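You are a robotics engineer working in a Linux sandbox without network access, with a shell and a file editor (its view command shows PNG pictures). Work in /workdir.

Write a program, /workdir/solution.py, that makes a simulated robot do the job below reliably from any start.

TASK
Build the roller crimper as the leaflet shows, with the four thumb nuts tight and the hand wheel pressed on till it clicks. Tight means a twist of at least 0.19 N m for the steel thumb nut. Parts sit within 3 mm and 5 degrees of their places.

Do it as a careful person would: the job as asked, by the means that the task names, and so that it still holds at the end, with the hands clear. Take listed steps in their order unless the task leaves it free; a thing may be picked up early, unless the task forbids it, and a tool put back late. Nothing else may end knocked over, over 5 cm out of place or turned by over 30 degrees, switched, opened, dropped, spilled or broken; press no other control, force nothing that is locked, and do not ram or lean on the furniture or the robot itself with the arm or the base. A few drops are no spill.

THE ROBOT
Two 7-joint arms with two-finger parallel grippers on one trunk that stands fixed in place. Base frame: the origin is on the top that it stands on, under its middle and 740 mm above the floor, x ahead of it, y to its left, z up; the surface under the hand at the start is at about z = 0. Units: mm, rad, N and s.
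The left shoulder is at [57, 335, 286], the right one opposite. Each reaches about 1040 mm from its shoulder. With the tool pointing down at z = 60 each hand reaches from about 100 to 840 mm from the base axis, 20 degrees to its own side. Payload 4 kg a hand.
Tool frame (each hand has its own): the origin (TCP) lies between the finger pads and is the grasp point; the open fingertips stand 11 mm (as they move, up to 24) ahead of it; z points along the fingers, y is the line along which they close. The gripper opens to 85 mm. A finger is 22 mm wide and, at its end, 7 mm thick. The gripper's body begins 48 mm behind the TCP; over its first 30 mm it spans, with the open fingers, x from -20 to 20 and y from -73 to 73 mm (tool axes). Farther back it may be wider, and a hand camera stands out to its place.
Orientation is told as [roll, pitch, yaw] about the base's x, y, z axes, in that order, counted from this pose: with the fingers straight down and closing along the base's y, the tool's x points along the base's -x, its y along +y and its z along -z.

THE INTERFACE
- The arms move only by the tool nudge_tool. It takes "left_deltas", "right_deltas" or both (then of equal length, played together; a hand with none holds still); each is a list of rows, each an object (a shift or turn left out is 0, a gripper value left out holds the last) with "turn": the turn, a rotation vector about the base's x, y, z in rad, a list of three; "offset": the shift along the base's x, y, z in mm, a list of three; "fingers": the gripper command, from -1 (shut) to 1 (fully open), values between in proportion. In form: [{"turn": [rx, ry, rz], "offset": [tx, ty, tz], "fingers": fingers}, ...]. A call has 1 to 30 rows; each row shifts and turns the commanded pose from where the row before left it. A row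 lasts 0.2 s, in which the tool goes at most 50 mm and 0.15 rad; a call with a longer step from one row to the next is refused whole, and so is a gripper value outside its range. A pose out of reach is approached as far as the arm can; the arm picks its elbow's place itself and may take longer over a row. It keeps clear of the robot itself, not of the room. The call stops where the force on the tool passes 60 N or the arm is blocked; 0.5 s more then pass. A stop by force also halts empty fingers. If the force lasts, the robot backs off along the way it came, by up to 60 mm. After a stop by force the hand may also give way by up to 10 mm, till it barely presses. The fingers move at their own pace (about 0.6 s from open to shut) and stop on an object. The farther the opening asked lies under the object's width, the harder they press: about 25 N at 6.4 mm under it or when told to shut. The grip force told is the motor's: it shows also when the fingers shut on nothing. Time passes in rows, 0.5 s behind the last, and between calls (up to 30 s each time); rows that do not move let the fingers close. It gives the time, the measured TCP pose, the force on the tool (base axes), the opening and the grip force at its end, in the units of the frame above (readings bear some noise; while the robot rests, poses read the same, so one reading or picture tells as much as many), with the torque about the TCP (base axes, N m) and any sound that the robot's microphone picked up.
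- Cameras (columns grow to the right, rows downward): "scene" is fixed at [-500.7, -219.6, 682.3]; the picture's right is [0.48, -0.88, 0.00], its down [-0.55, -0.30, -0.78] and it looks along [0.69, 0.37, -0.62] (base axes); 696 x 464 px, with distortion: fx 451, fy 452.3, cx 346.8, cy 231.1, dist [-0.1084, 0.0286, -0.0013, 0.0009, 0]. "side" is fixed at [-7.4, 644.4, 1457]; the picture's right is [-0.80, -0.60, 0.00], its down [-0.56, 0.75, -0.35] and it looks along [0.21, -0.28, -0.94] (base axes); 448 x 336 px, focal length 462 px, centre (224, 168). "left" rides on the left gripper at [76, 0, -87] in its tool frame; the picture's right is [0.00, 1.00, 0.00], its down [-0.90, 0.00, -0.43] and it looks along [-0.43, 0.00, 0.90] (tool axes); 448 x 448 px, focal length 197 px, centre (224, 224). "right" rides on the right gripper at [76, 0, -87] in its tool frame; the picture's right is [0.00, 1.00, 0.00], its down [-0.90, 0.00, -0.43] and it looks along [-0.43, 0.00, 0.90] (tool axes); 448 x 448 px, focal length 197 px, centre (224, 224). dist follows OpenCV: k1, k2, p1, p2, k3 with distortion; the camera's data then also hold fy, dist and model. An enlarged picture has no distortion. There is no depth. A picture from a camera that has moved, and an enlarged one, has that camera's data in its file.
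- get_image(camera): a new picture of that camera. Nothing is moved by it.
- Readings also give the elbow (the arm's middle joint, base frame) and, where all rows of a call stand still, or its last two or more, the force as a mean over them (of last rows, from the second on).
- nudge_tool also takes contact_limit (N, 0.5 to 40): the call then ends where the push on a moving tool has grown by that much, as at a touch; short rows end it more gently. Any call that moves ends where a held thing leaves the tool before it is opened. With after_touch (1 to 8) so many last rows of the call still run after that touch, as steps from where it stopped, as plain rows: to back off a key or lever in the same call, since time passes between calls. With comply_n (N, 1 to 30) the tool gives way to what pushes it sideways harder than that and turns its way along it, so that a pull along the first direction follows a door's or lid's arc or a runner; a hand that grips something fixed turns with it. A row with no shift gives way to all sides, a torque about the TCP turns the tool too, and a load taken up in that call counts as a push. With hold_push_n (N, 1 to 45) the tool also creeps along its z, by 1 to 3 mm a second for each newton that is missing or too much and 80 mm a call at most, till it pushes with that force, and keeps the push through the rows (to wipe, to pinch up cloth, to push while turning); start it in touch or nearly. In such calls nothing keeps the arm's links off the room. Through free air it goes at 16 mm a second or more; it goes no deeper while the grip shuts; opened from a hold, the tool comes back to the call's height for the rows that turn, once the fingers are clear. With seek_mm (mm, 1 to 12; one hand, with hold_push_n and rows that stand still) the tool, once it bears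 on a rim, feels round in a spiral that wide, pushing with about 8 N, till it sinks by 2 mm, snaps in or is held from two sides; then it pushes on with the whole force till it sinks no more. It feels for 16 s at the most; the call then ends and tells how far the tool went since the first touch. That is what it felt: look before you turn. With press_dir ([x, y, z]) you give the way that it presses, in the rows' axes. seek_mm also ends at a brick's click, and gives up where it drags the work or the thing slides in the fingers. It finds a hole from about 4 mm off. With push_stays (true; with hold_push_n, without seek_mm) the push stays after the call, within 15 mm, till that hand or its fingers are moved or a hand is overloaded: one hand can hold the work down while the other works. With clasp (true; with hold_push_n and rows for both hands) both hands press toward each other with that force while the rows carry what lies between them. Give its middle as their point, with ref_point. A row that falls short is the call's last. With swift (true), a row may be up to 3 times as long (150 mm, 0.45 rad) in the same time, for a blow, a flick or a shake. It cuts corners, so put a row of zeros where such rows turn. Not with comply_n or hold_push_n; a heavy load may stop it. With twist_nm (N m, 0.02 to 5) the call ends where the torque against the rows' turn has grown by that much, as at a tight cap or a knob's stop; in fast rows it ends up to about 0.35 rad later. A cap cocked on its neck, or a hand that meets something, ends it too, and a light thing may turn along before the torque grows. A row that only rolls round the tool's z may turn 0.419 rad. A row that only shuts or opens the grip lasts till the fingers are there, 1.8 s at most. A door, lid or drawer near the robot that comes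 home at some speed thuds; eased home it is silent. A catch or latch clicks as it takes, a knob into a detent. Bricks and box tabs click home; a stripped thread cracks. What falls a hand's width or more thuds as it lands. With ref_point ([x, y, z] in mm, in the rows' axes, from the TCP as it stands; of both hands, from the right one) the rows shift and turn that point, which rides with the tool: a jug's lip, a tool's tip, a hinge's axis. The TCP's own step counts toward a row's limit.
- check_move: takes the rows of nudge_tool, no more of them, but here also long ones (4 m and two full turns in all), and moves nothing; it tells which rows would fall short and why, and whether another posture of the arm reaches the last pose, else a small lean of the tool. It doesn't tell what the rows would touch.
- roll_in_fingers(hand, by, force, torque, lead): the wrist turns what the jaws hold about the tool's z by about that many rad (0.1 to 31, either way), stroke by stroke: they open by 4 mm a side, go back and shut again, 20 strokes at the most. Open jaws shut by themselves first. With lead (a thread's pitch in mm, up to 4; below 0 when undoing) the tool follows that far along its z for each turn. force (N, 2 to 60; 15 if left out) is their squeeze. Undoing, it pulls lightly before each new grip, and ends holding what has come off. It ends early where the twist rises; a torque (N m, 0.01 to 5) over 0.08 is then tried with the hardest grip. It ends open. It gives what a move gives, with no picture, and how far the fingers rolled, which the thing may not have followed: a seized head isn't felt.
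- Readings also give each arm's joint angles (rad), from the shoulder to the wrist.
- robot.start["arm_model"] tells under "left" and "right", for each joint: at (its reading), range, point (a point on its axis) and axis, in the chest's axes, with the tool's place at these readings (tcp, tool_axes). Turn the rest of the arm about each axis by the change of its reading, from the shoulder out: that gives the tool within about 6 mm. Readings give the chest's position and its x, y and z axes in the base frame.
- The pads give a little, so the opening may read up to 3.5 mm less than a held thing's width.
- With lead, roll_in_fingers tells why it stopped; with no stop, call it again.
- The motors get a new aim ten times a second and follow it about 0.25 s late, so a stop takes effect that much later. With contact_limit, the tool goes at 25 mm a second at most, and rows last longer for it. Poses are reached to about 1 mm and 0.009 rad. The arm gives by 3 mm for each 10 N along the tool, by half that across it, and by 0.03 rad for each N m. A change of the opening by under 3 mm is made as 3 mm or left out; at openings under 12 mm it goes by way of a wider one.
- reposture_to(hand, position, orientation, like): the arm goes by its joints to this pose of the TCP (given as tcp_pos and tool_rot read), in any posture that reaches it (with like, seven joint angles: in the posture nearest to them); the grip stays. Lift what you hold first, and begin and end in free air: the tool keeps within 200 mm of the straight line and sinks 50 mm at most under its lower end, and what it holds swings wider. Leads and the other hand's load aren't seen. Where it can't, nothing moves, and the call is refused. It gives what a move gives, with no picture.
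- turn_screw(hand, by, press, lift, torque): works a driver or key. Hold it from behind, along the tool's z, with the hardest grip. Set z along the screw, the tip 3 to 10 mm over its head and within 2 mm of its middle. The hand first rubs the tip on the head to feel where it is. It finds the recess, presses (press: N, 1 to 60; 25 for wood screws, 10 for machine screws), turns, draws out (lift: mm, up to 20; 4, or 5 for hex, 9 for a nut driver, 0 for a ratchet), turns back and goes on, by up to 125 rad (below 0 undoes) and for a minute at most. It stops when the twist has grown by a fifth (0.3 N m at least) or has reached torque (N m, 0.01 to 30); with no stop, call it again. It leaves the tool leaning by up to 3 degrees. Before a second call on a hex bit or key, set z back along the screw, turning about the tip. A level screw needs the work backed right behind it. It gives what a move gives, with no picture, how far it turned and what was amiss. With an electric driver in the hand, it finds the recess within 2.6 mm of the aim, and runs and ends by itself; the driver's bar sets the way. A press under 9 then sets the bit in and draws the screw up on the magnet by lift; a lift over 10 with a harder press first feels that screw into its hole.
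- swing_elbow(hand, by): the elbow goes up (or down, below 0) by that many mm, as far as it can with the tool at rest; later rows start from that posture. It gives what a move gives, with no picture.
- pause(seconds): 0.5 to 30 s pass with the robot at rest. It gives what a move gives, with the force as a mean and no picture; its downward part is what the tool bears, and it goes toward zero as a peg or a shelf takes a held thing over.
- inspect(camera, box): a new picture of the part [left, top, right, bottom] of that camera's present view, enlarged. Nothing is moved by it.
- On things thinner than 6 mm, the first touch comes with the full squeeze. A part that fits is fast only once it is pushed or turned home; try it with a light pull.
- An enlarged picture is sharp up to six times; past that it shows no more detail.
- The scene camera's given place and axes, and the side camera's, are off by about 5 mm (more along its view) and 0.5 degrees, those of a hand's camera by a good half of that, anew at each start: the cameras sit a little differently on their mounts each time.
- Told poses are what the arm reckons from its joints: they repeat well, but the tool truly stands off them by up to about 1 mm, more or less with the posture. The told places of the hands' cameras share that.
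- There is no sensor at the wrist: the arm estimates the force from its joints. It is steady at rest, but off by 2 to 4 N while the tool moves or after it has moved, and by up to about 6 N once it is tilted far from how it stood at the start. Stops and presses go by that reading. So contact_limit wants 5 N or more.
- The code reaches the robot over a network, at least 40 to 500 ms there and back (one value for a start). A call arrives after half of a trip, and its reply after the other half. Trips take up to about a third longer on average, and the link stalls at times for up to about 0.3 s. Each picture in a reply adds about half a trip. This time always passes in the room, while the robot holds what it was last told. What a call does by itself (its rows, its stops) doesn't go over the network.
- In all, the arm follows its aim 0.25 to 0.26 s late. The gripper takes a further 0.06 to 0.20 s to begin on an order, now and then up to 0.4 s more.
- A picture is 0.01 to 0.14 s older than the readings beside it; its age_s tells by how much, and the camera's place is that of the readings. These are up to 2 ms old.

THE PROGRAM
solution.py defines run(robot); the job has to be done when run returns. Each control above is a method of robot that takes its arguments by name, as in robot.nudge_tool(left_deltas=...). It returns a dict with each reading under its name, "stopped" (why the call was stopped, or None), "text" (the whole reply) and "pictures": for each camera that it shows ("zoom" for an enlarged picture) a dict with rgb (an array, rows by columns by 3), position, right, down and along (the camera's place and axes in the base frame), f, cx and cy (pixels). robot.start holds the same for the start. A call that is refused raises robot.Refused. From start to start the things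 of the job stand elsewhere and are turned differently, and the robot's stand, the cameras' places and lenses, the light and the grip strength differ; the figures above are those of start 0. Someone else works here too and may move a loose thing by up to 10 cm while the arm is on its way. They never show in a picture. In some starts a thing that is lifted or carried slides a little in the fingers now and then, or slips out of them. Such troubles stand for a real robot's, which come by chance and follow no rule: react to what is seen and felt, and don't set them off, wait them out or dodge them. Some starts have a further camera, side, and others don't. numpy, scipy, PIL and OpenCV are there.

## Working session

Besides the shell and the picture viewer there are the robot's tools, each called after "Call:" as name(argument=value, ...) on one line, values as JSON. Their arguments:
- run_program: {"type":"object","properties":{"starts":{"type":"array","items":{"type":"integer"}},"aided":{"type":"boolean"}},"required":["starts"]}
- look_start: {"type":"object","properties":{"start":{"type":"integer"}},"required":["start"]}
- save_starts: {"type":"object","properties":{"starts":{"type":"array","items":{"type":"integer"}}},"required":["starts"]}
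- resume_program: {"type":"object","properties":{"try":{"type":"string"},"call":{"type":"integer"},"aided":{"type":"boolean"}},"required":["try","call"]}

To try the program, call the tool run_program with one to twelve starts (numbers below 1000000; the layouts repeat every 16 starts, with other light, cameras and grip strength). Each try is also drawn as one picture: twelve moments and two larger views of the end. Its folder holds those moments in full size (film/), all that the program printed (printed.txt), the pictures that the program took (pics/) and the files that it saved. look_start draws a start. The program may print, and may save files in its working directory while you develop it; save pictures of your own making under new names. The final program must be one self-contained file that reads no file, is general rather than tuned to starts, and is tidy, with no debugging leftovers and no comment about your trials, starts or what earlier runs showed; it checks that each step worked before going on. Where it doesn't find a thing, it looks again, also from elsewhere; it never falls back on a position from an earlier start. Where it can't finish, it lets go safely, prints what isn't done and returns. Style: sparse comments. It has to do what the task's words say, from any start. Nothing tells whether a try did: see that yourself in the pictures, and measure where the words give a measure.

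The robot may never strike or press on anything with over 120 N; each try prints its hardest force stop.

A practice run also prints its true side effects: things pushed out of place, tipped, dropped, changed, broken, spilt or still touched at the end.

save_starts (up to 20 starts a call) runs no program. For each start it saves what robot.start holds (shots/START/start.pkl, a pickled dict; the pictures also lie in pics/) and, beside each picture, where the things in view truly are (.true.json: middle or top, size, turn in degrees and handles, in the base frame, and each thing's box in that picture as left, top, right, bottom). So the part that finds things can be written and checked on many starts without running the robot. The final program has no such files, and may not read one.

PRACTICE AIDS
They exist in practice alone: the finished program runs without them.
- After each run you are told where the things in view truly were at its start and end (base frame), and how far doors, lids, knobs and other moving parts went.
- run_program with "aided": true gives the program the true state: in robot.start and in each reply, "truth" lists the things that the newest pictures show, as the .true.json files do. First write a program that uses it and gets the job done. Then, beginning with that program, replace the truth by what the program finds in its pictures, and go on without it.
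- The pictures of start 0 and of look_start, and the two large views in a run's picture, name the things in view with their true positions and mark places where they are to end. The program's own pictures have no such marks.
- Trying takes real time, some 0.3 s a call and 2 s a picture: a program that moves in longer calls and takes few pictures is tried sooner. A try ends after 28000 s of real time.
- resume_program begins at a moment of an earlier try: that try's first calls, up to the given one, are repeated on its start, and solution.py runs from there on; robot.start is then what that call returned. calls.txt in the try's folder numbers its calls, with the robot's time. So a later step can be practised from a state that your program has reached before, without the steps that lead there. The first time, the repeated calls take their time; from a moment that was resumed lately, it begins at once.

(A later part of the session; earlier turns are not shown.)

View /workdir/tmp/a.png

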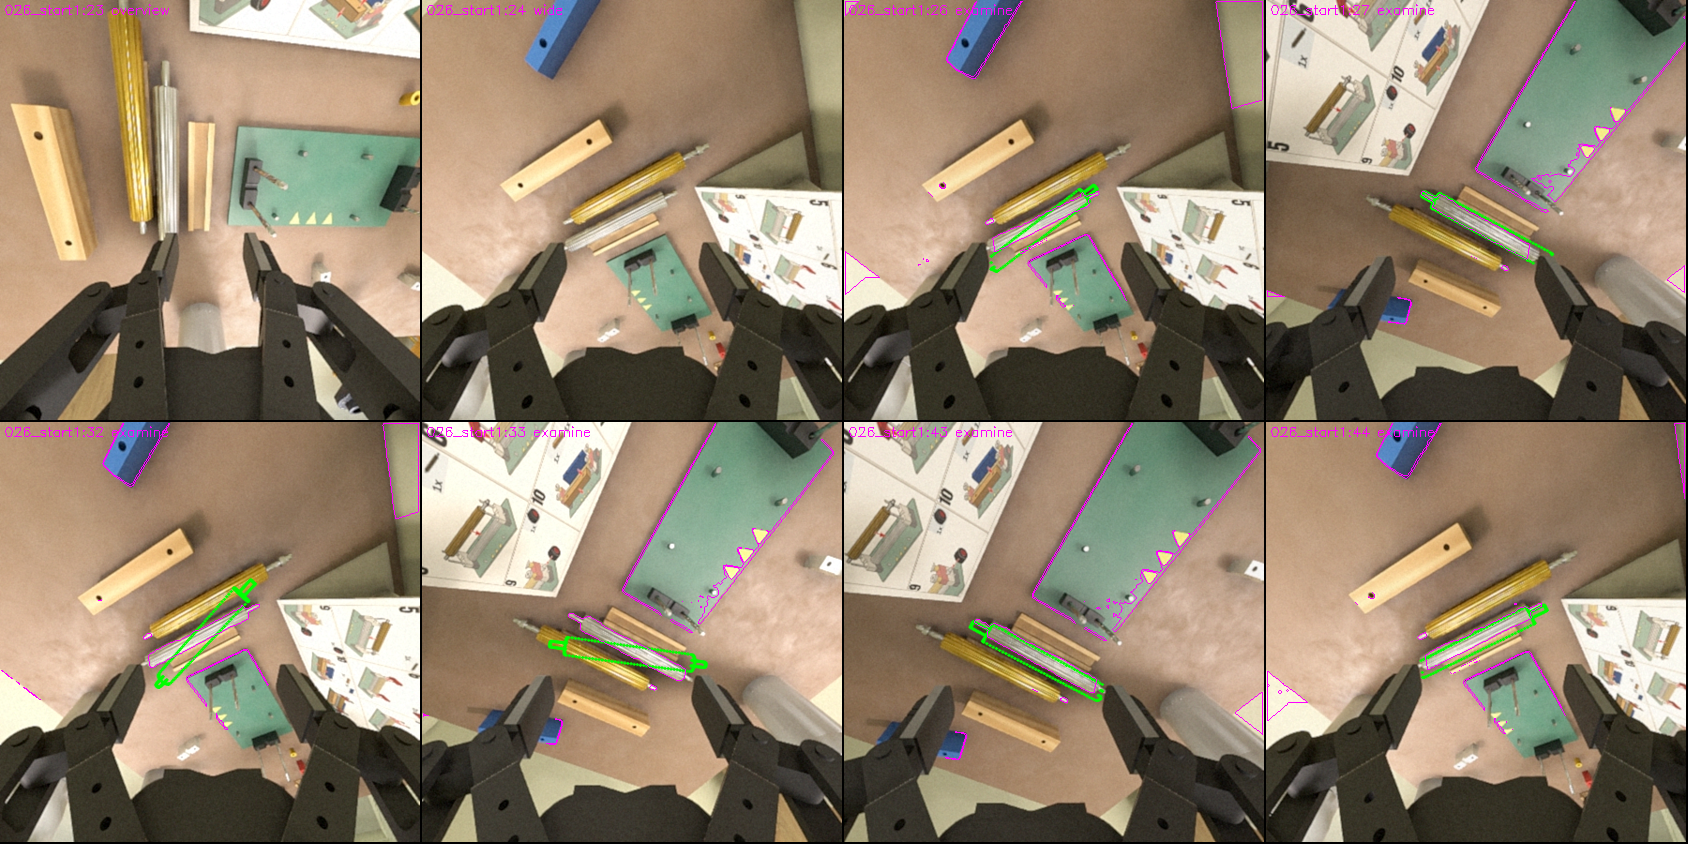

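```bash
cd /workdir; wc -l src/*; cat src/10_base.py src/20_parts.py src/30_vision.py
```

```text
  268 src/10_base.py
  182 src/20_parts.py
  315 src/30_vision.py
  185 src/40_find.py
  165 src/50_arm.py
  159 src/60_bench.py
  190 src/65_survey.py
  254 src/70_handle.py
  220 src/80_job.py
 1938 total
"""Builds the roller crimper of the leaflet with two arms and their hand cameras.

Poses are 4 x 4 matrices in mm. The plate's frame has its origin on the table under the middle of
the four studs, x toward the hand wheel's end and y toward the leaflet.
"""
import itertools
from collections import namedtuple
from contextlib import contextmanager
from dataclasses import dataclass
from functools import cached_property, lru_cache

import cv2
import numpy as np
from scipy.sparse.csgraph import dijkstra
from scipy.spatial.transform import Rotation

inv = np.linalg.inv
norm = np.linalg.norm
EX, EY, EZ = np.eye(3)


class Trouble(Exception):
    """A step did not work."""


class Astray(Trouble):
    """A part is not where it should be; place is where it was last."""

    def __init__(self, message, place):
        super().__init__(message)
        self.place = place


class Lost(Trouble):
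    """A part is nowhere to be seen, or out of reach."""


# ---------------------------------------------------------------- geometry

def pose(p=(0, 0, 0), R=np.eye(3)):
    T = np.eye(4)
    T[:3, :3], T[:3, 3] = R, p
    return T


def shift(x=0., y=0., z=0.):
    return pose((x, y, z))


def turn(vector):
    return pose(R=cv2.Rodrigues(np.array(vector, float))[0])


def twist(x):
    return pose(x[:3]) @ turn(x[3:])


def rotvec(T):
    return Rotation.from_matrix(T[:3, :3]).as_rotvec()


def heading(T):
    return np.arctan2(T[1, 0], T[0, 0])


def carry(T, points):
    return np.asarray(points, float) @ T[:3, :3].T + T[:3, 3]


def unit(v):
    return v / np.maximum(norm(v, axis=-1, keepdims=True), 1e-9)


def ramp(v, low, high):
    return np.clip((v - low) / (high - low), 0, 1)


def about(point, T):
    """The motion T with its turn taken about a point."""
    return pose(point) @ T @ pose(-np.asarray(point))


def gap(A, B):
    """Distance and angle between two poses."""
    return norm(A[:3, 3] - B[:3, 3]), norm(rotvec(A @ inv(B)))


def blend(A, B, k):
    R = turn(k * rotvec(B @ inv(A)))[:3, :3] @ A[:3, :3]
    return pose(A[:3, 3] + k * (B[:3, 3] - A[:3, 3]), R)


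def grid(*axes):
    return np.stack(np.meshgrid(*axes, indexing='ij'), -1).reshape(-1, len(axes)).astype(float)


# A solid is (pose, half sizes, radius of the edges along its z): a box or a cylinder.

def box(centre, half, radius=0.):
    return pose(centre), np.array(half, float), radius


def rod(a, b, radius):
    a, b = np.array(a, float), np.array(b, float)
    z = unit(b - a)
    x = unit(np.cross(EY if abs(z[1]) < .9 else EX, z))
    T = pose((a + b) / 2, np.column_stack([x, np.cross(z, x), z]))
    return T, np.array([radius, radius, norm(b - a) / 2]), radius


def moved(T, solids):
    return [(T @ S, half, radius) for S, half, radius in solids]


def depths(local, half, radius):
    """Signed distances to a solid of points in its own frame."""
    x, y, z = np.moveaxis(np.abs(local) - half, -1, 0)
    x, y = x + radius, y + radius
    side = np.sqrt(np.maximum(x, 0) ** 2 + np.maximum(y, 0) ** 2) + np.minimum(np.maximum(x, y), 0) - radius
    return np.sqrt(np.maximum(side, 0) ** 2 + np.maximum(z, 0) ** 2) + np.minimum(np.maximum(side, z), 0)


def distance(solids, points):
    """Signed distance from each point to the nearest solid."""
    return np.min([depths((points - T[:3, 3]) @ T[:3, :3], half, radius) for T, half, radius in solids], 0)


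def hidden(solids, eye, points, grow=0.):
    """Which points have a solid between them and the eye."""
    out = np.zeros(len(points), bool)
    for T, half, radius in solids:
        o, d = (eye - T[:3, 3]) @ T[:3, :3], (points - eye) @ T[:3, :3] + 1e-9
        a, b = (-half - grow - o) / d, (half + grow - o) / d
        near, far = np.minimum(a, b), np.maximum(a, b)
        near, far = np.maximum(near.max(1), 0), np.minimum(far.min(1), 1)
        hit = near < far
        if radius:
            k = np.clip(-(d[:, :2] @ o[:2]) / (d[:, :2] ** 2).sum(1), near, far)
            hit &= norm(o[:2] + k[:, None] * d[:, :2], axis=1) < radius + grow
        out |= hit
    return out


def meeting(rays, height):
    """The point where rays (origin, direction) meet, near this height if they leave that open; and the worst miss."""
    across = [np.eye(3) - np.outer(d, d) for _, d in rays]
    point = np.linalg.solve(sum(across) + .003 * np.outer(EZ, EZ),
                            sum(P @ o for P, (o, _) in zip(across, rays)) + .003 * height * EZ)
    return point, max(norm(P @ (point - o)) for P, (o, _) in zip(across, rays))


def hull_points(solid, grow=0.):
    T, half, radius = solid
    if not radius:
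        return carry(T, grid(*[(-h, h) for h in half + grow]))
    angles, r, h = np.arange(16) * np.pi / 8, radius + grow, half[2] + grow
    return carry(T, [(r * np.cos(a), r * np.sin(a), z) for a in angles for z in (-h, h)])


def beads(solids):
    """Spheres (x, y, z, r) that fill the solids."""
    out = []
    for T, half, radius in solids:
        r = radius if radius and half[2] > radius / 3 else min(half.min(), 14)
        spans = np.maximum(half - r, 0)
        points = grid(*[np.linspace(-s, s, int(np.ceil(2 * s / max(r, 6) - .15)) + 1) if s > 1 else [0]
                        for s in spans])
        out.append(np.c_[carry(T, points), np.full(len(points), r)])
    return np.vstack(out)


def spacing(solids, spheres, T=np.eye(4)):
    """The least gap between the solids and the spheres, these carried by T."""
    frames, halves, radii = (np.array(column) for column in zip(*solids))
    points, sizes = carry(T, spheres[:, :3]), spheres[:, 3]
    middle = points.mean(0)
    bounds = depths(np.einsum('ni,nij->nj', middle - frames[:, :3, 3], frames[:, :3, :3]), halves, radii)
    bounds -= (norm(points - middle, axis=1) + sizes).max()
    low, high = (points - sizes[:, None]).min(0), (points + sizes[:, None]).max(0)
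    outside = np.abs(frames[:, :3, 3] - (low + high) / 2) - (high - low) / 2 - \
        np.einsum('nij,nj->ni', np.abs(frames[:, :3, :3]), halves)
    bounds, least = np.maximum(bounds, outside.max(1)), np.inf
    for i in np.argsort(bounds):
        if bounds[i] >= least:
            break
        least = min(least, (depths((points - frames[i, :3, 3]) @ frames[i, :3, :3], halves[i], radii[i]) - sizes).min())
    return least


# ---------------------------------------------------------------- the robot's build

DOWN = pose(R=np.diag([-1., 1, -1]))
UPPER_ARM, FOREARM, WRIST = 420.8, 314.3, 309.5
SHOULDERS = {'left': np.array([60, 330, 285.8]), 'right': np.array([60, -330, 285.8])}
JOINT_SIGNS = {'left': np.array([-1, 1, 1, 1, 1, 1, 1]), 'right': np.array([1, 1, -1, 1, -1, 1, -1])}
JOINT_LIMITS = np.array([2.95, 2.1, 3, 2.47, 2, 1.98, 2.8])
LENS = pose((76.4, 0, -86.8), np.column_stack([EY, unit(np.array([-.9028, 0, -.43])),
                                               unit(np.array([-.43, 0, .9028]))]))
FOCAL, PIXELS = 196.6, 448
POST = [rod((0, 0, 0), (0, 0, 92), 49), box((-18, 0, 101), (96, 31, 14)), rod((-82, 0, 88), (-82, 0, 128), 33),
        rod((0, 0, 110), (-170, 0, 730), 19), rod((-168, 0, 720), (-168, 0, 890), 23),
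        box((-130, 0, 850), (70, 110, 65))]


def column(side):
    x, y, z = SHOULDERS[side]
    return [rod((x, y, 0), (x, y, z + 45), 47), box((x - 40, y, 45), (18, 30, 45))]


def fingertip(width):
    """How far the fingertips stand ahead of the TCP."""
    return np.interp(width, [0, 17, 30, 42, 53, 64, 75, 85], [24, 24.3, 23.6, 22.4, 20.6, 18.1, 14.8, 11])


def fingers(width):
    tip, w = fingertip(width), width / 2
    solids = [box((0, 0, -76), (20, 42, 28))]
    for s in (-1, 1):
        solids += [box((0, s * (w + 3.5), tip - 19), (11, 3.5, 19)), box((0, s * (w + 8), tip - 25), (9, 5.5, 19)),
                   box((0, s * (w + 16), tip - 52), (14, 16, 11)),
                   box((0, s * (46 + .13 * width), -68), (14, 19, 24))]
        root, end = np.array([0, 13.2 * s, -77.5]), np.array([0, s * (w + 7.7), tip - 44.5])
        solids.append((pose((root + end) / 2, np.column_stack([EX, np.cross(unit(end - root), EX), unit(end - root)])),
                       np.array([19.5, 6, norm(end - root) / 2 + 6]), 0))
    return solids


def gripper(width):
    return fingers(width) + [
        rod((0, 0, -102), (0, 0, -178), 38), box((-42, 0, -101), (13, 13, 19)), box((80, 0, -99), (19, 14, 19)),
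        box((52, 0, -114), (16, 9, 9)), rod((0, 0, -140), (0, 0, -355), 46), box((52, 0, -172), (28, 46, 24))]


@lru_cache(None)
def hand(width, corners=False):
    """The gripper as spheres, and as points at the corners of its fingers."""
    points = np.vstack([hull_points(solid) for solid in fingers(width)[1:]])
    return np.r_[beads(gripper(width)), np.c_[points, np.zeros(len(points))][:None if corners else 0]]


def joints(side, T):
    """Joint angles for a tool pose with the elbow up, or None out of reach."""
    w = T[:3, 3] - WRIST * T[:3, 2] - SHOULDERS[side]
    bend = (w @ w - UPPER_ARM ** 2 - FOREARM ** 2) / (2 * UPPER_ARM * FOREARM)
    if abs(bend) > .95:
        return None
    q1, q4 = np.arctan2(w[1], w[0]), np.arccos(bend)
    q2 = np.arctan2(norm(w[:2]), w[2]) - np.arctan2(FOREARM * np.sin(q4), UPPER_ARM + FOREARM * bend)
    M = inv(turn(q1 * EZ) @ turn((q2 + q4) * EY)) @ T
    s = 1 if M[0, 2] >= 0 else -1
    return np.array([q1, q2, 0, q4, np.arctan2(s * M[1, 2], s * M[0, 2]), s * np.arccos(np.clip(M[2, 2], -1, 1)),
                     np.arctan2(-s * M[2, 1], s * M[2, 0])])


def in_reach(q):
    return q is not None and (np.abs(q) <= JOINT_LIMITS).all()


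def chain(side, q):
    """Elbow and tool pose at these joint angles."""
    A = pose(SHOULDERS[side]) @ turn(q[0] * EZ) @ turn(q[1] * EY) @ turn(q[2] * EZ) @ shift(z=UPPER_ARM)
    B = A @ turn(q[3] * EY) @ shift(z=FOREARM) @ turn(q[4] * EZ) @ turn(q[5] * EY)
    return A[:3, 3], B @ turn((q[6] + np.pi) * EZ) @ shift(z=WRIST)


def links(side, elbow, T):
    wrist = T[:3, 3] - WRIST * T[:3, 2]
    return [rod(SHOULDERS[side], elbow + 45 * unit(elbow - SHOULDERS[side]), 55), rod(elbow, wrist, 50)]


# ---------------------------------------------------------------- the kit

PLATE_TOP, STUD_TOP, PIN_TOP, STUB_END = 10., 122., 24., 156.
STUDS = [(x, y) for x in (-122, 122) for y in (-25, 25)]
PINS = [(-70, -54), (70, -54), (-50, 45), (50, 45)]
SLAB = box((0, 0, PLATE_TOP / 2), (145, 75, PLATE_TOP / 2))
PEGS = [rod((x, y, 0), (x, y, top), 3) for places, top in ((STUDS, STUD_TOP), (PINS, PIN_TOP)) for x, y in places]
MARKS = [rod((x, -62, 0), (x, -62, PLATE_TOP), 8) for x in (-30, 0, 30)]
LEAFLET_SIZE, LEAFLET_SLOPE = (420, 297), np.radians(60)
TILTS = (0, .1, -.1, .2, -.2, .3, -.3, .4, -.4, .6, -.6, .8, -.8)


@dataclass(frozen=True)
class Kind:
    """A kind of part, about its middle: x is the length or the lying axis, z is up as it is fitted.

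    rest is the height of its middle as it is laid out; bite is how far the fingertips go below its top.
    """
    name: str
    count: int
    form: str
    size: tuple
    colour: str
    rest: float
    bite: float
    holes: tuple = ()
    bore: float = 3.6
    grooves: tuple = ()

    @property
    def half(self):
        return np.array(self.size) / 2

    @property
    def axis(self):
        return EZ if self.form == 'ring' else EX

    @property
    def cradled(self):
        return self.form in ('roller', 'wheel')

    def solids(self):
        x, y, z = self.half
        if self.form == 'bar':
            return [box((0, 0, 0), self.half)]
        if self.form == 'ring':
            return [rod((0, 0, -z), (0, 0, z), x)]
        return [rod((a, 0, 0), (b, 0, 0), r) for a, b, r in self.sections()]

    def symmetries(self):
        count = 18 if self.form == 'ring' else 1 if self is DRIVE or self is WHEEL else 2
        return [turn(2 * np.pi * i / count * EZ) for i in range(count)]

    def depth(self, direction):
        """How far its surface is from its middle in one of its own directions."""
        k = np.arange(0, 120, .05)
        return k[np.argmax(distance(self.solids()[:1], k[:, None] * direction) > -.01)]

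    def face(self, up):
        """Of its own directions that can point up while it rests, the nearest to this one."""
        if self.form == 'bar':
            return np.sign(up) * (np.arange(3) == np.abs(up).argmax())
        along = up @ self.axis
        return np.sign(along) * self.axis if abs(along) > .7 else unit(up - along * self.axis)

    def turns(self, up):
        """How many quarter turns in the hand set it the right way up, when this direction points up."""
        x, y, z = self.face(up)
        if self.cradled:
            return int(abs(x) > .5)
        return 0 if z > .5 else 2 if z < -.5 or (abs(y) > .5 and self.size[0] > 70) else 1

    def laid(self, T, level=0., up=None):
        """The pose nearest to T in which it rests on a level."""
        up = self.face(T[2, :3] if up is None else up)
        now = T[:3, :3] @ up
        R = turn(np.arccos(np.clip(now[2], -1, 1)) * unit(np.cross(now, EZ))) @ pose(R=T[:3, :3])
        return shift(*T[:2, 3], level + self.depth(-up)) @ R

    def tidy(self, T):
        """The same pose, with a roller or wheel spun about its axis till its z points up."""
        return T @ turn(-np.arctan2(T[2, 1], T[2, 2]) * EX) if self.cradled and abs(T[2, 0]) < .9 else T

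    def outline(self, eye):
        return part_outline(self, eye)

    def sections(self):
        x, y, _ = self.half
        if self.form == 'wheel':
            return [(-x, x, y)]
        shaft = [(x, 136, 5), (136, 145, 8), (145, STUB_END, 5)] if self.colour == 'gold' else [(x, 136, 5)]
        return [(-x, x, y), (-136, -x, 5)] + shaft


LOWER = Kind('lower bearing block', 2, 'bar', (70, 18, 26), 'black', 13, 12.5, (-25, 25), grooves=(1,))
DOUBLE = Kind('double bearing block', 2, 'bar', (70, 18, 30), 'white', 15, 11.5, (-25, 25), grooves=(1, -1))
CAP = Kind('bearing cap', 2, 'bar', (70, 18, 28), 'red', 14, 10.5, (-25, 25), grooves=(-1,))
TABLE = Kind('feed table', 1, 'bar', (200, 36, 40), 'wood', 20, 12, (-70, 70), 4.4)
STOP = Kind('depth stop', 1, 'bar', (160, 18, 52), 'blue', 26, 16, (-50, 50), 4.6)
BUSH = Kind('spring bush', 4, 'ring', (16, 16, 16), 'yellow', 8, 13, (0,))
NUT = Kind('thumb nut', 4, 'ring', (25, 25, 14), 'steel', 7, 11.5, (0,), 3.3)
PLAIN = Kind('plain roller', 1, 'roller', (220, 30.5, 30.5), 'steel', 23.3, 23)
DRIVE = Kind('drive roller', 1, 'roller', (220, 30.5, 30.5), 'gold', 23.3, 23)
WHEEL = Kind('hand wheel', 1, 'wheel', (23.6, 46.2, 46.2), 'black', 30.3, 33)


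def block_seats(z):
    return [shift(x, 0, PLATE_TOP + z) @ turn(np.pi / 2 * EZ) for x in (-122, 122)]


def ring_seats(z):
    return [shift(x, y, PLATE_TOP + z) for x, y in STUDS]


# The leaflet's steps in their order, with the seats in the plate's frame.
SEATS = {LOWER: block_seats(13), PLAIN: [shift(z=PLATE_TOP + 26)], DOUBLE: block_seats(41),
< truncated lines 398-485 >
...rix(axes).as_matrix())
        self.pose = self.told @ mount
        self.f = picture['f']
        self.centre = np.array([picture['cx'], picture['cy']]) - .5
        self.bulge = picture.get('dist', (0, 0))[:2]
        self.size = np.array(self.rgb.shape[1::-1])
        self.table, self.blind = table, []
        self.hide(blind)

    def hide(self, solids):
        rays = self.rays(grid((0, self.size[0]), (0, self.size[1])))
        middle = unit(rays.sum(0))
        for solid in solids:
            way = solid[0][:3, 3] - self.eye
            spread = np.arccos((rays @ middle).min()) + np.arcsin(min(norm(solid[1]) / norm(way), 1))
            if norm(way) < norm(solid[1]) or np.arccos(unit(way) @ middle) < spread + .05:
                self.blind.append(solid)
        self.__dict__.pop('clear', None)

    @property
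    def eye(self):
        return self.pose[:3, 3]

    def project(self, points, camera=None):
        T = self.pose if camera is None else camera
        d = (points - T[:3, 3]) @ T[:3, :3]
        xy = d[..., :2] / np.maximum(d[..., 2:], 1e-2)
        if self.bulge[0]:
            r = np.minimum((xy ** 2).sum(-1, keepdims=True), 2)
            xy = xy * (1 + self.bulge[0] * r + self.bulge[1] * r * r)
        return self.centre + self.f * xy

    def rays(self, uv):
        xy = bent = (uv - self.centre) / self.f
        for _ in range(3):
            r = (xy ** 2).sum(1, keepdims=True)
            xy = bent / (1 + self.bulge[0] * r + self.bulge[1] * r * r)
        return unit(np.c_[xy, np.ones(len(xy))]) @ self.pose[:3, :3].T

    def on_level(self, uv, z):
        d = self.rays(uv)
        return self.eye + d * (z - self.eye[2]) / np.minimum(d[:, 2:], -1e-3)

    def scale(self, point):
        """Pixels to the millimetre at this point."""
        return self.f / max((point - self.eye) @ self.pose[:3, 2], 1)

    def sees(self, points, grow=.5):
        uv = self.project(points)
        return ((uv > 2) & (uv < self.size - 3)).all(-1) & ~hidden(self.blind, self.eye, points, grow)

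    def sample(self, image, uv):
        flat = np.clip(uv, -9, 9999).astype(np.float32).reshape(-1, 2)
        rows = np.pad(flat, ((0, -len(flat) % 256), (0, 0))).reshape(-1, 256, 2)
        out = cv2.remap(image, rows, None, cv2.INTER_LINEAR, borderMode=cv2.BORDER_REPLICATE)
        return out.reshape(-1, *image.shape[2:])[:len(flat)].reshape(*uv.shape[:-1], *image.shape[2:])

    @cached_property
    def colours(self):
        """For each colour, how much each pixel has of it, from 0 to 1."""
        tint = tints(cv2.GaussianBlur(self.rgb, (0, 0), .8)) - self.table.astype(np.float32)
        a, b, light = np.moveaxis(tint, -1, 0)
        table = ramp(np.abs(a), .1, .06) * ramp(np.abs(b), .15, .1)
        weight, lit = (cv2.blur(cv2.blur(m, (91, 91)), (61, 61)) for m in (table, table * light))
        light = light - lit / (weight + .02)
        grey = ramp(-a, .06, .13) * ramp(a, -.4, -.32) * ramp(b, -.14, -.04)
        warm = ramp(a, -.35, -.27) * ramp(a, .3, .2)
        return {'table': table, 'green': ramp(-a, .28, .36) * ramp(np.abs(b - .04), .24, .16),
                'red': ramp(a, .18, .36), 'blue': ramp(-a, .25, .4) * ramp(b, .25, .4),
                'yellow': ramp(-b, .14, .32) * warm, 'gold': ramp(-b, .1, .3) * warm,
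                'wood': ramp(-b, .05, .13) * ramp(-b, .75, .55) * warm,
                'mark': ramp(-b, .1, .25) * ramp(light, .1, .3),
                'steel': grey, 'white': grey * ramp(light, -.35, .15),
                'black': np.maximum(grey * ramp(light, .35, .1), ramp(-light, .7, 1) * ramp(a, .15, .07))}

    @cached_property
    def clear(self):
        return self.free_of(self.blind)

    def free_of(self, solids):
        """One for each pixel that shows none of these solids."""
        mask = np.zeros(self.size[::-1], np.uint8)
        for solid in solids:
            points = hull_points(solid, 3)
            depth = (points - self.eye) @ self.pose[:3, 2] - 5
            cuts = [a + (b - a) * da / (da - db) for a, da in zip(points, depth) if da > 0
                    for b, db in zip(points[depth < 0], depth[depth < 0])]
            if (depth > 0).any():
                uv = self.project(np.vstack([points[depth > 0], *cuts]))
                cv2.fillConvexPoly(mask, cv2.convexHull(uv.astype(np.int32)), 1)
        mask[[0, -1]] = mask[:, [0, -1]] = 1
        return 1 - mask.astype(np.float32)

    def shows(self, name, points, unseen=0.):
        """The colour's share at points on the table."""
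        return self.sample(unseen + (self.colours[name] - unseen) * self.clear, self.project(points))


class Outline:
    """Points along edges. tone is the colour step expected from their left to their right, if any."""

    def __init__(self):
        self.pieces = []

    def add(self, points, tangents, tone=(0, 0, 0), weight=1., keep=True):
        n = len(points)
        rows = np.c_[points, np.broadcast_to(tangents, (n, 3)), np.tile(tone, (n, 1)), np.full(n, weight)]
        self.pieces.append(rows[np.broadcast_to(keep, n)])

    def line(self, a, b, step, trim=1.5, **options):
        a, b = np.array(a, float), np.array(b, float)
        length = norm(b - a)
        k = np.linspace(trim, length - trim, max(int(length / step), 2))[:, None]
        self.add(a + k * unit(b - a), unit(b - a), **options)

    def ring(self, centre, axis, radius, count, facing=None, **options):
        """A circle, anticlockwise about axis; with facing, only the side that is turned toward that eye."""
        u = unit(np.cross(axis, EY))
        angles = np.arange(count)[:, None] * 2 * np.pi / count
        out = np.cos(angles) * u + np.sin(angles) * np.cross(axis, u)
        points = centre + radius * out
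        keep = True if facing is None else (unit(facing - points) * out).sum(1) > .15
        self.add(points, np.cross(axis, out), keep=keep, **options)

    def flanks(self, a, b, radius, eye, step, **options):
        """The two lines that bound a cylinder as seen from eye."""
        a, b = np.array(a, float), np.array(b, float)
        axis = unit(b - a)
        toward = eye - a - axis * (axis @ (eye - a))
        if norm(toward) > 1.5 * radius:
            k = radius / norm(toward)
            for s in (-1, 1):
                out = radius * (k * unit(toward) + s * np.sqrt(1 - k * k) * np.cross(axis, unit(toward)))
                self.line(a + out, b + out, step, **options)

    def placed(self, T, view):
        """Points, tangents, tones and weights of what the view can see with the model at T."""
        rows = np.vstack(self.pieces)
        rows = rows[view.sees(carry(T, rows[:, :3]))]
        return rows[:, :3], rows[:, 3:6], rows[:, 6:9], rows[:, 9]


BRIGHTER, GROOVE = (.58, .58, .58), 5.4


def plate_outline(eye):
    out = Outline()
    corners = np.array([(-144.6, -74.7), (144.6, -74.7), (144.6, 74.7), (-144.6, 74.7)])
    for a, b in zip(corners, np.roll(corners, -1, 0)):
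        a, b = np.r_[a, PLATE_TOP], np.r_[b, PLATE_TOP]
        if (eye - a) @ np.cross(unit(b - a), EZ) < 5:
            out.line(a, b, 5, 3, tone=(.7, -.7, 0))
    for x in (-30, 0, 30):
        corners = np.array([(x - 9.25, -70.1, PLATE_TOP), (x + 9.25, -70.1, PLATE_TOP), (x, -47.5, PLATE_TOP)])
        for a, b in zip(corners, np.roll(corners, -1, 0)):
            out.line(a, b, 3, 3, tone=(-.85, -.5, 0), weight=1.01)
    for x, y in PINS:
        out.ring(np.array([x, y, PIN_TOP]), EZ, 3.05, 10, tone=(-.9, -.2, -.4), weight=.5)
    return out


def part_outline(kind, eye):
    out, half = Outline(), kind.half
    if kind.form == 'bar':
        for along, (j, k) in enumerate([(1, 2), (0, 2), (0, 1)]):
            for sj, sk in itertools.product((-1, 1), repeat=2):
                a = -half.copy()
                a[j], a[k] = sj * half[j], sk * half[k]
                b = a + 2 * half * np.eye(3)[along]
                sight = unit(eye - (a + b) / 2)
                low, high = sorted([sj * sight[j], sk * sight[k]])
                if high > 0 and not 0 < low < .1:
                    pieces = [(a, a + 29 * EX), (b - 29 * EX, b)] if along == 0 and sk in kind.grooves else [(a, b)]
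                    for piece in pieces:
                        out.line(*piece, max(kind.size[along] / 30, 2), weight=1. if low <= 0 else .7)
        for s, side in itertools.product(kind.grooves, (-1, 1)):
            if s * eye[2] > half[2] + .2 * norm(eye):
                out.line((GROOVE * side, -9, s * half[2]), (GROOVE * side, 9, s * half[2]), 2)
            if side * eye[1] > half[1] + .2 * norm(eye):
                a = np.linspace(.3, np.pi - .3, 10)[:, None]
                out.add((0, side * half[1], s * half[2]) + GROOVE * (np.cos(a) * EX - s * np.sin(a) * EZ),
                        np.sin(a) * EX + s * np.cos(a) * EZ, weight=1.5)
    elif kind.form == 'ring':
        ends = np.array([-3 if kind is NUT else -half[2], half[2]])[:, None] * EZ
        for end, side in zip(ends, (-1, 1)):
            face = side * (eye - end)[2] > .1 * norm(eye)
            out.ring(end, EZ, half[0], 40, None if face else eye, weight=1. if face else .4)
        out.flanks(*ends, half[0], eye, 2, weight=.4)
    elif kind is WHEEL:
        x, radius = half[:2]
        out.flanks(-10 * EX, 10 * EX, radius, eye, 1.5)
        for side in (-1, 1):
            if side * eye[0] > x + .1 * norm(eye):
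                out.ring(side * x * EX, EX, radius - 2.1, 50)
                out.ring((x + .75 if side > 0 else -x) * EX, EX, 11.75 if side > 0 else 6.1, 24, weight=1.5)
            else:
                out.ring(side * 10 * EX, EX, radius, 60, eye)
    else:
        for a, b, radius in kind.sections():
            out.flanks(a * EX, b * EX, radius, eye, max((b - a) / 40, 2))
            for x, s in ((a, -1), (b, 1)):
                if radius > 5 or abs(x) in (136, STUB_END):
                    out.ring(x * EX, EX, radius, int(2 * radius) + 12, None if s * (eye[0] - x) > 10 else eye)
    side = 1 if eye[2] > 0 else -1
    if abs(eye[2]) > half[2] + .2 * norm(eye):
        for x in kind.holes:
            out.ring(np.array([x, 0, side * kind.half[2]]), side * EZ, kind.bore, 20, tone=BRIGHTER, weight=1.5)
    return out


def normals(view, points, tangents, camera=None):
    uv = view.project(points, camera)
    t = unit(view.project(points + .05 * tangents, camera) - uv)
    return uv, np.stack([-t[..., 1], t[..., 0]], -1)


def steps_across(view, uv, n, tones, reach):
    """Where the picture has an edge near each point: offset along n in pixels, and its strength."""
    s = np.arange(-np.ceil(reach) - 3, np.ceil(reach) + 3.1, .5)
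    across = uv[:, None] + s[:, None] * n[:, None]
    along = (n[:, ::-1] * [1, -1])[:, None]
    strip = sum(view.sample(view.rgb, across + k * along) for k in (-1.3, 0, 1.3)) / 3
    step, s = strip[:, 4:] - strip[:, :-4], s[2:-2]
    strength = np.where(tones.any(1)[:, None], np.einsum('nsc,nc->ns', step, tones), norm(step, axis=2))
    best = (strength * (1 - .6 * (s / (reach + 2)) ** 2))[:, 4:-4].argmax(1) + 4
    near = np.take_along_axis(strength, best[:, None] + np.arange(-4, 5), 1)
    share = np.maximum(near - .5 * near[:, 4:5], 0) + 1e-9
    peaked = near[:, 4] >= .9 * near.max(1)
    return s[best] + share @ np.arange(-2, 2.1, .5) / share.sum(1), near[:, 4] * peaked


def edge_equations(view, outline, place, x, reach, free=None):
    """Normal equations that draw an outline onto the picture's edges; place(x) is (model, camera)."""
    T, camera = place(x)
    points, tangents, tones, weights = outline(carry(inv(T), camera[:3, 3])).placed(T, view)
    if len(points) < 8:
        return np.zeros((len(x), len(x))), np.zeros(len(x)), np.zeros(0), weights[:0]
    uv, n = normals(view, carry(T, points), tangents @ T[:3, :3].T, camera)
    offset, strength = steps_across(view, uv, n, tones, reach)
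    J = np.zeros((len(uv), len(x)))
    for j in range(len(x)) if free is None else free:
        T, camera = place(x + 1e-4 * np.eye(len(x))[j])
        J[:, j] = ((view.project(carry(T, points), camera) - uv) * n).sum(1) / 1e-4
    trust = ramp(strength, 3, 14)
    w = weights * trust / (1 + (offset / (.3 * reach + .15)) ** 2) ** 1.5 / .6 ** 2
    return J.T @ (w[:, None] * J), J.T @ (w * offset), ramp(strength, 4, 8) * (np.abs(offset) < 1.5), weights


Fit = namedtuple('Fit', 'pose share weight')


def fit(views, outline, T, spread, reach, axes=np.eye(4)):
    """Refines a pose, held back by spread along and about these axes; share tells how many edges were met."""
    frame = pose(T[:3, 3], axes[:3, :3])
    own, x, stiffness = inv(frame) @ T, np.zeros(6), np.diag(1 / np.array(spread, float) ** 2)
    for k in (1, 1, .7, .5, .3, .2, .1, .1, 0, 0):
        A, b, met, weights = stiffness.copy(), -stiffness @ x, [], []
        for view in views:
            pixels = max(k * reach * view.scale(T[:3, 3]), 1.5)
            a, c, m, w = edge_equations(view, outline, lambda y: (frame @ twist(y) @ own, view.pose), x, pixels)
            A, b, met, weights = A + a, b + c, np.r_[met, m], np.r_[weights, w]
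        x += np.linalg.solve(A, b)
    return Fit(frame @ twist(x) @ own, met @ weights / max(weights.sum(), 25), weights.sum())


def sweep(views, kind, poses, offsets, step, paints=()):
    """Tries the part's outline at each pose plus each offset; gives the poses that agree best with the views.

    paints tell for each view which pixels have the part's colour.
    """
    grains, core, found = [], beads(kind.solids()[:1])[:, :3], []
    for view in views:
        smooth = cv2.GaussianBlur(view.rgb, (0, 0), 1.2)
        gx, gy = (cv2.Sobel(smooth, -1, *order) / 8 for order in ((1, 0), (0, 1)))
        grain = np.dstack([(gx * gx - gy * gy).sum(2), 2 * (gx * gy).sum(2)]) / \
            ((gx * gx + gy * gy).sum(2, keepdims=True) + 8)
        grains.append(cv2.GaussianBlur(grain, (0, 0), .45 * step * view.scale(poses[0][:3, 3])))
    for T in poses:
        scores = np.zeros(len(offsets))
        for view, grain, paint in itertools.zip_longest(views, grains, paints):
            points, tangents, _, weights = kind.outline(carry(inv(T), view.eye)).placed(T, view)
            if len(points) >= 8:
                some = slice(None, None, len(points) // 70 + 1)
                uv, n = normals(view, carry(T, points[some]), tangents[some] @ T[:3, :3].T)
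                expected = np.c_[n[:, 0] ** 2 - n[:, 1] ** 2, 2 * n[:, 0] * n[:, 1]] * weights[some, None]
                moves = (view.project(T[:3, 3] + offsets) - view.project(T[:3, 3]))[:, None]
                scores += view.sample(grain, uv + moves).reshape(len(offsets), -1) @ expected.ravel() \
                    / max(weights[some].sum(), 25)
                if paint is not None:
                    scores += .2 * view.sample(paint, view.project(carry(T, core)) + moves).mean(1)
        found.append((scores.max(), shift(*offsets[scores.argmax()]) @ T))
    return [T for _, T in sorted(found, key=lambda item: -item[0])]
```

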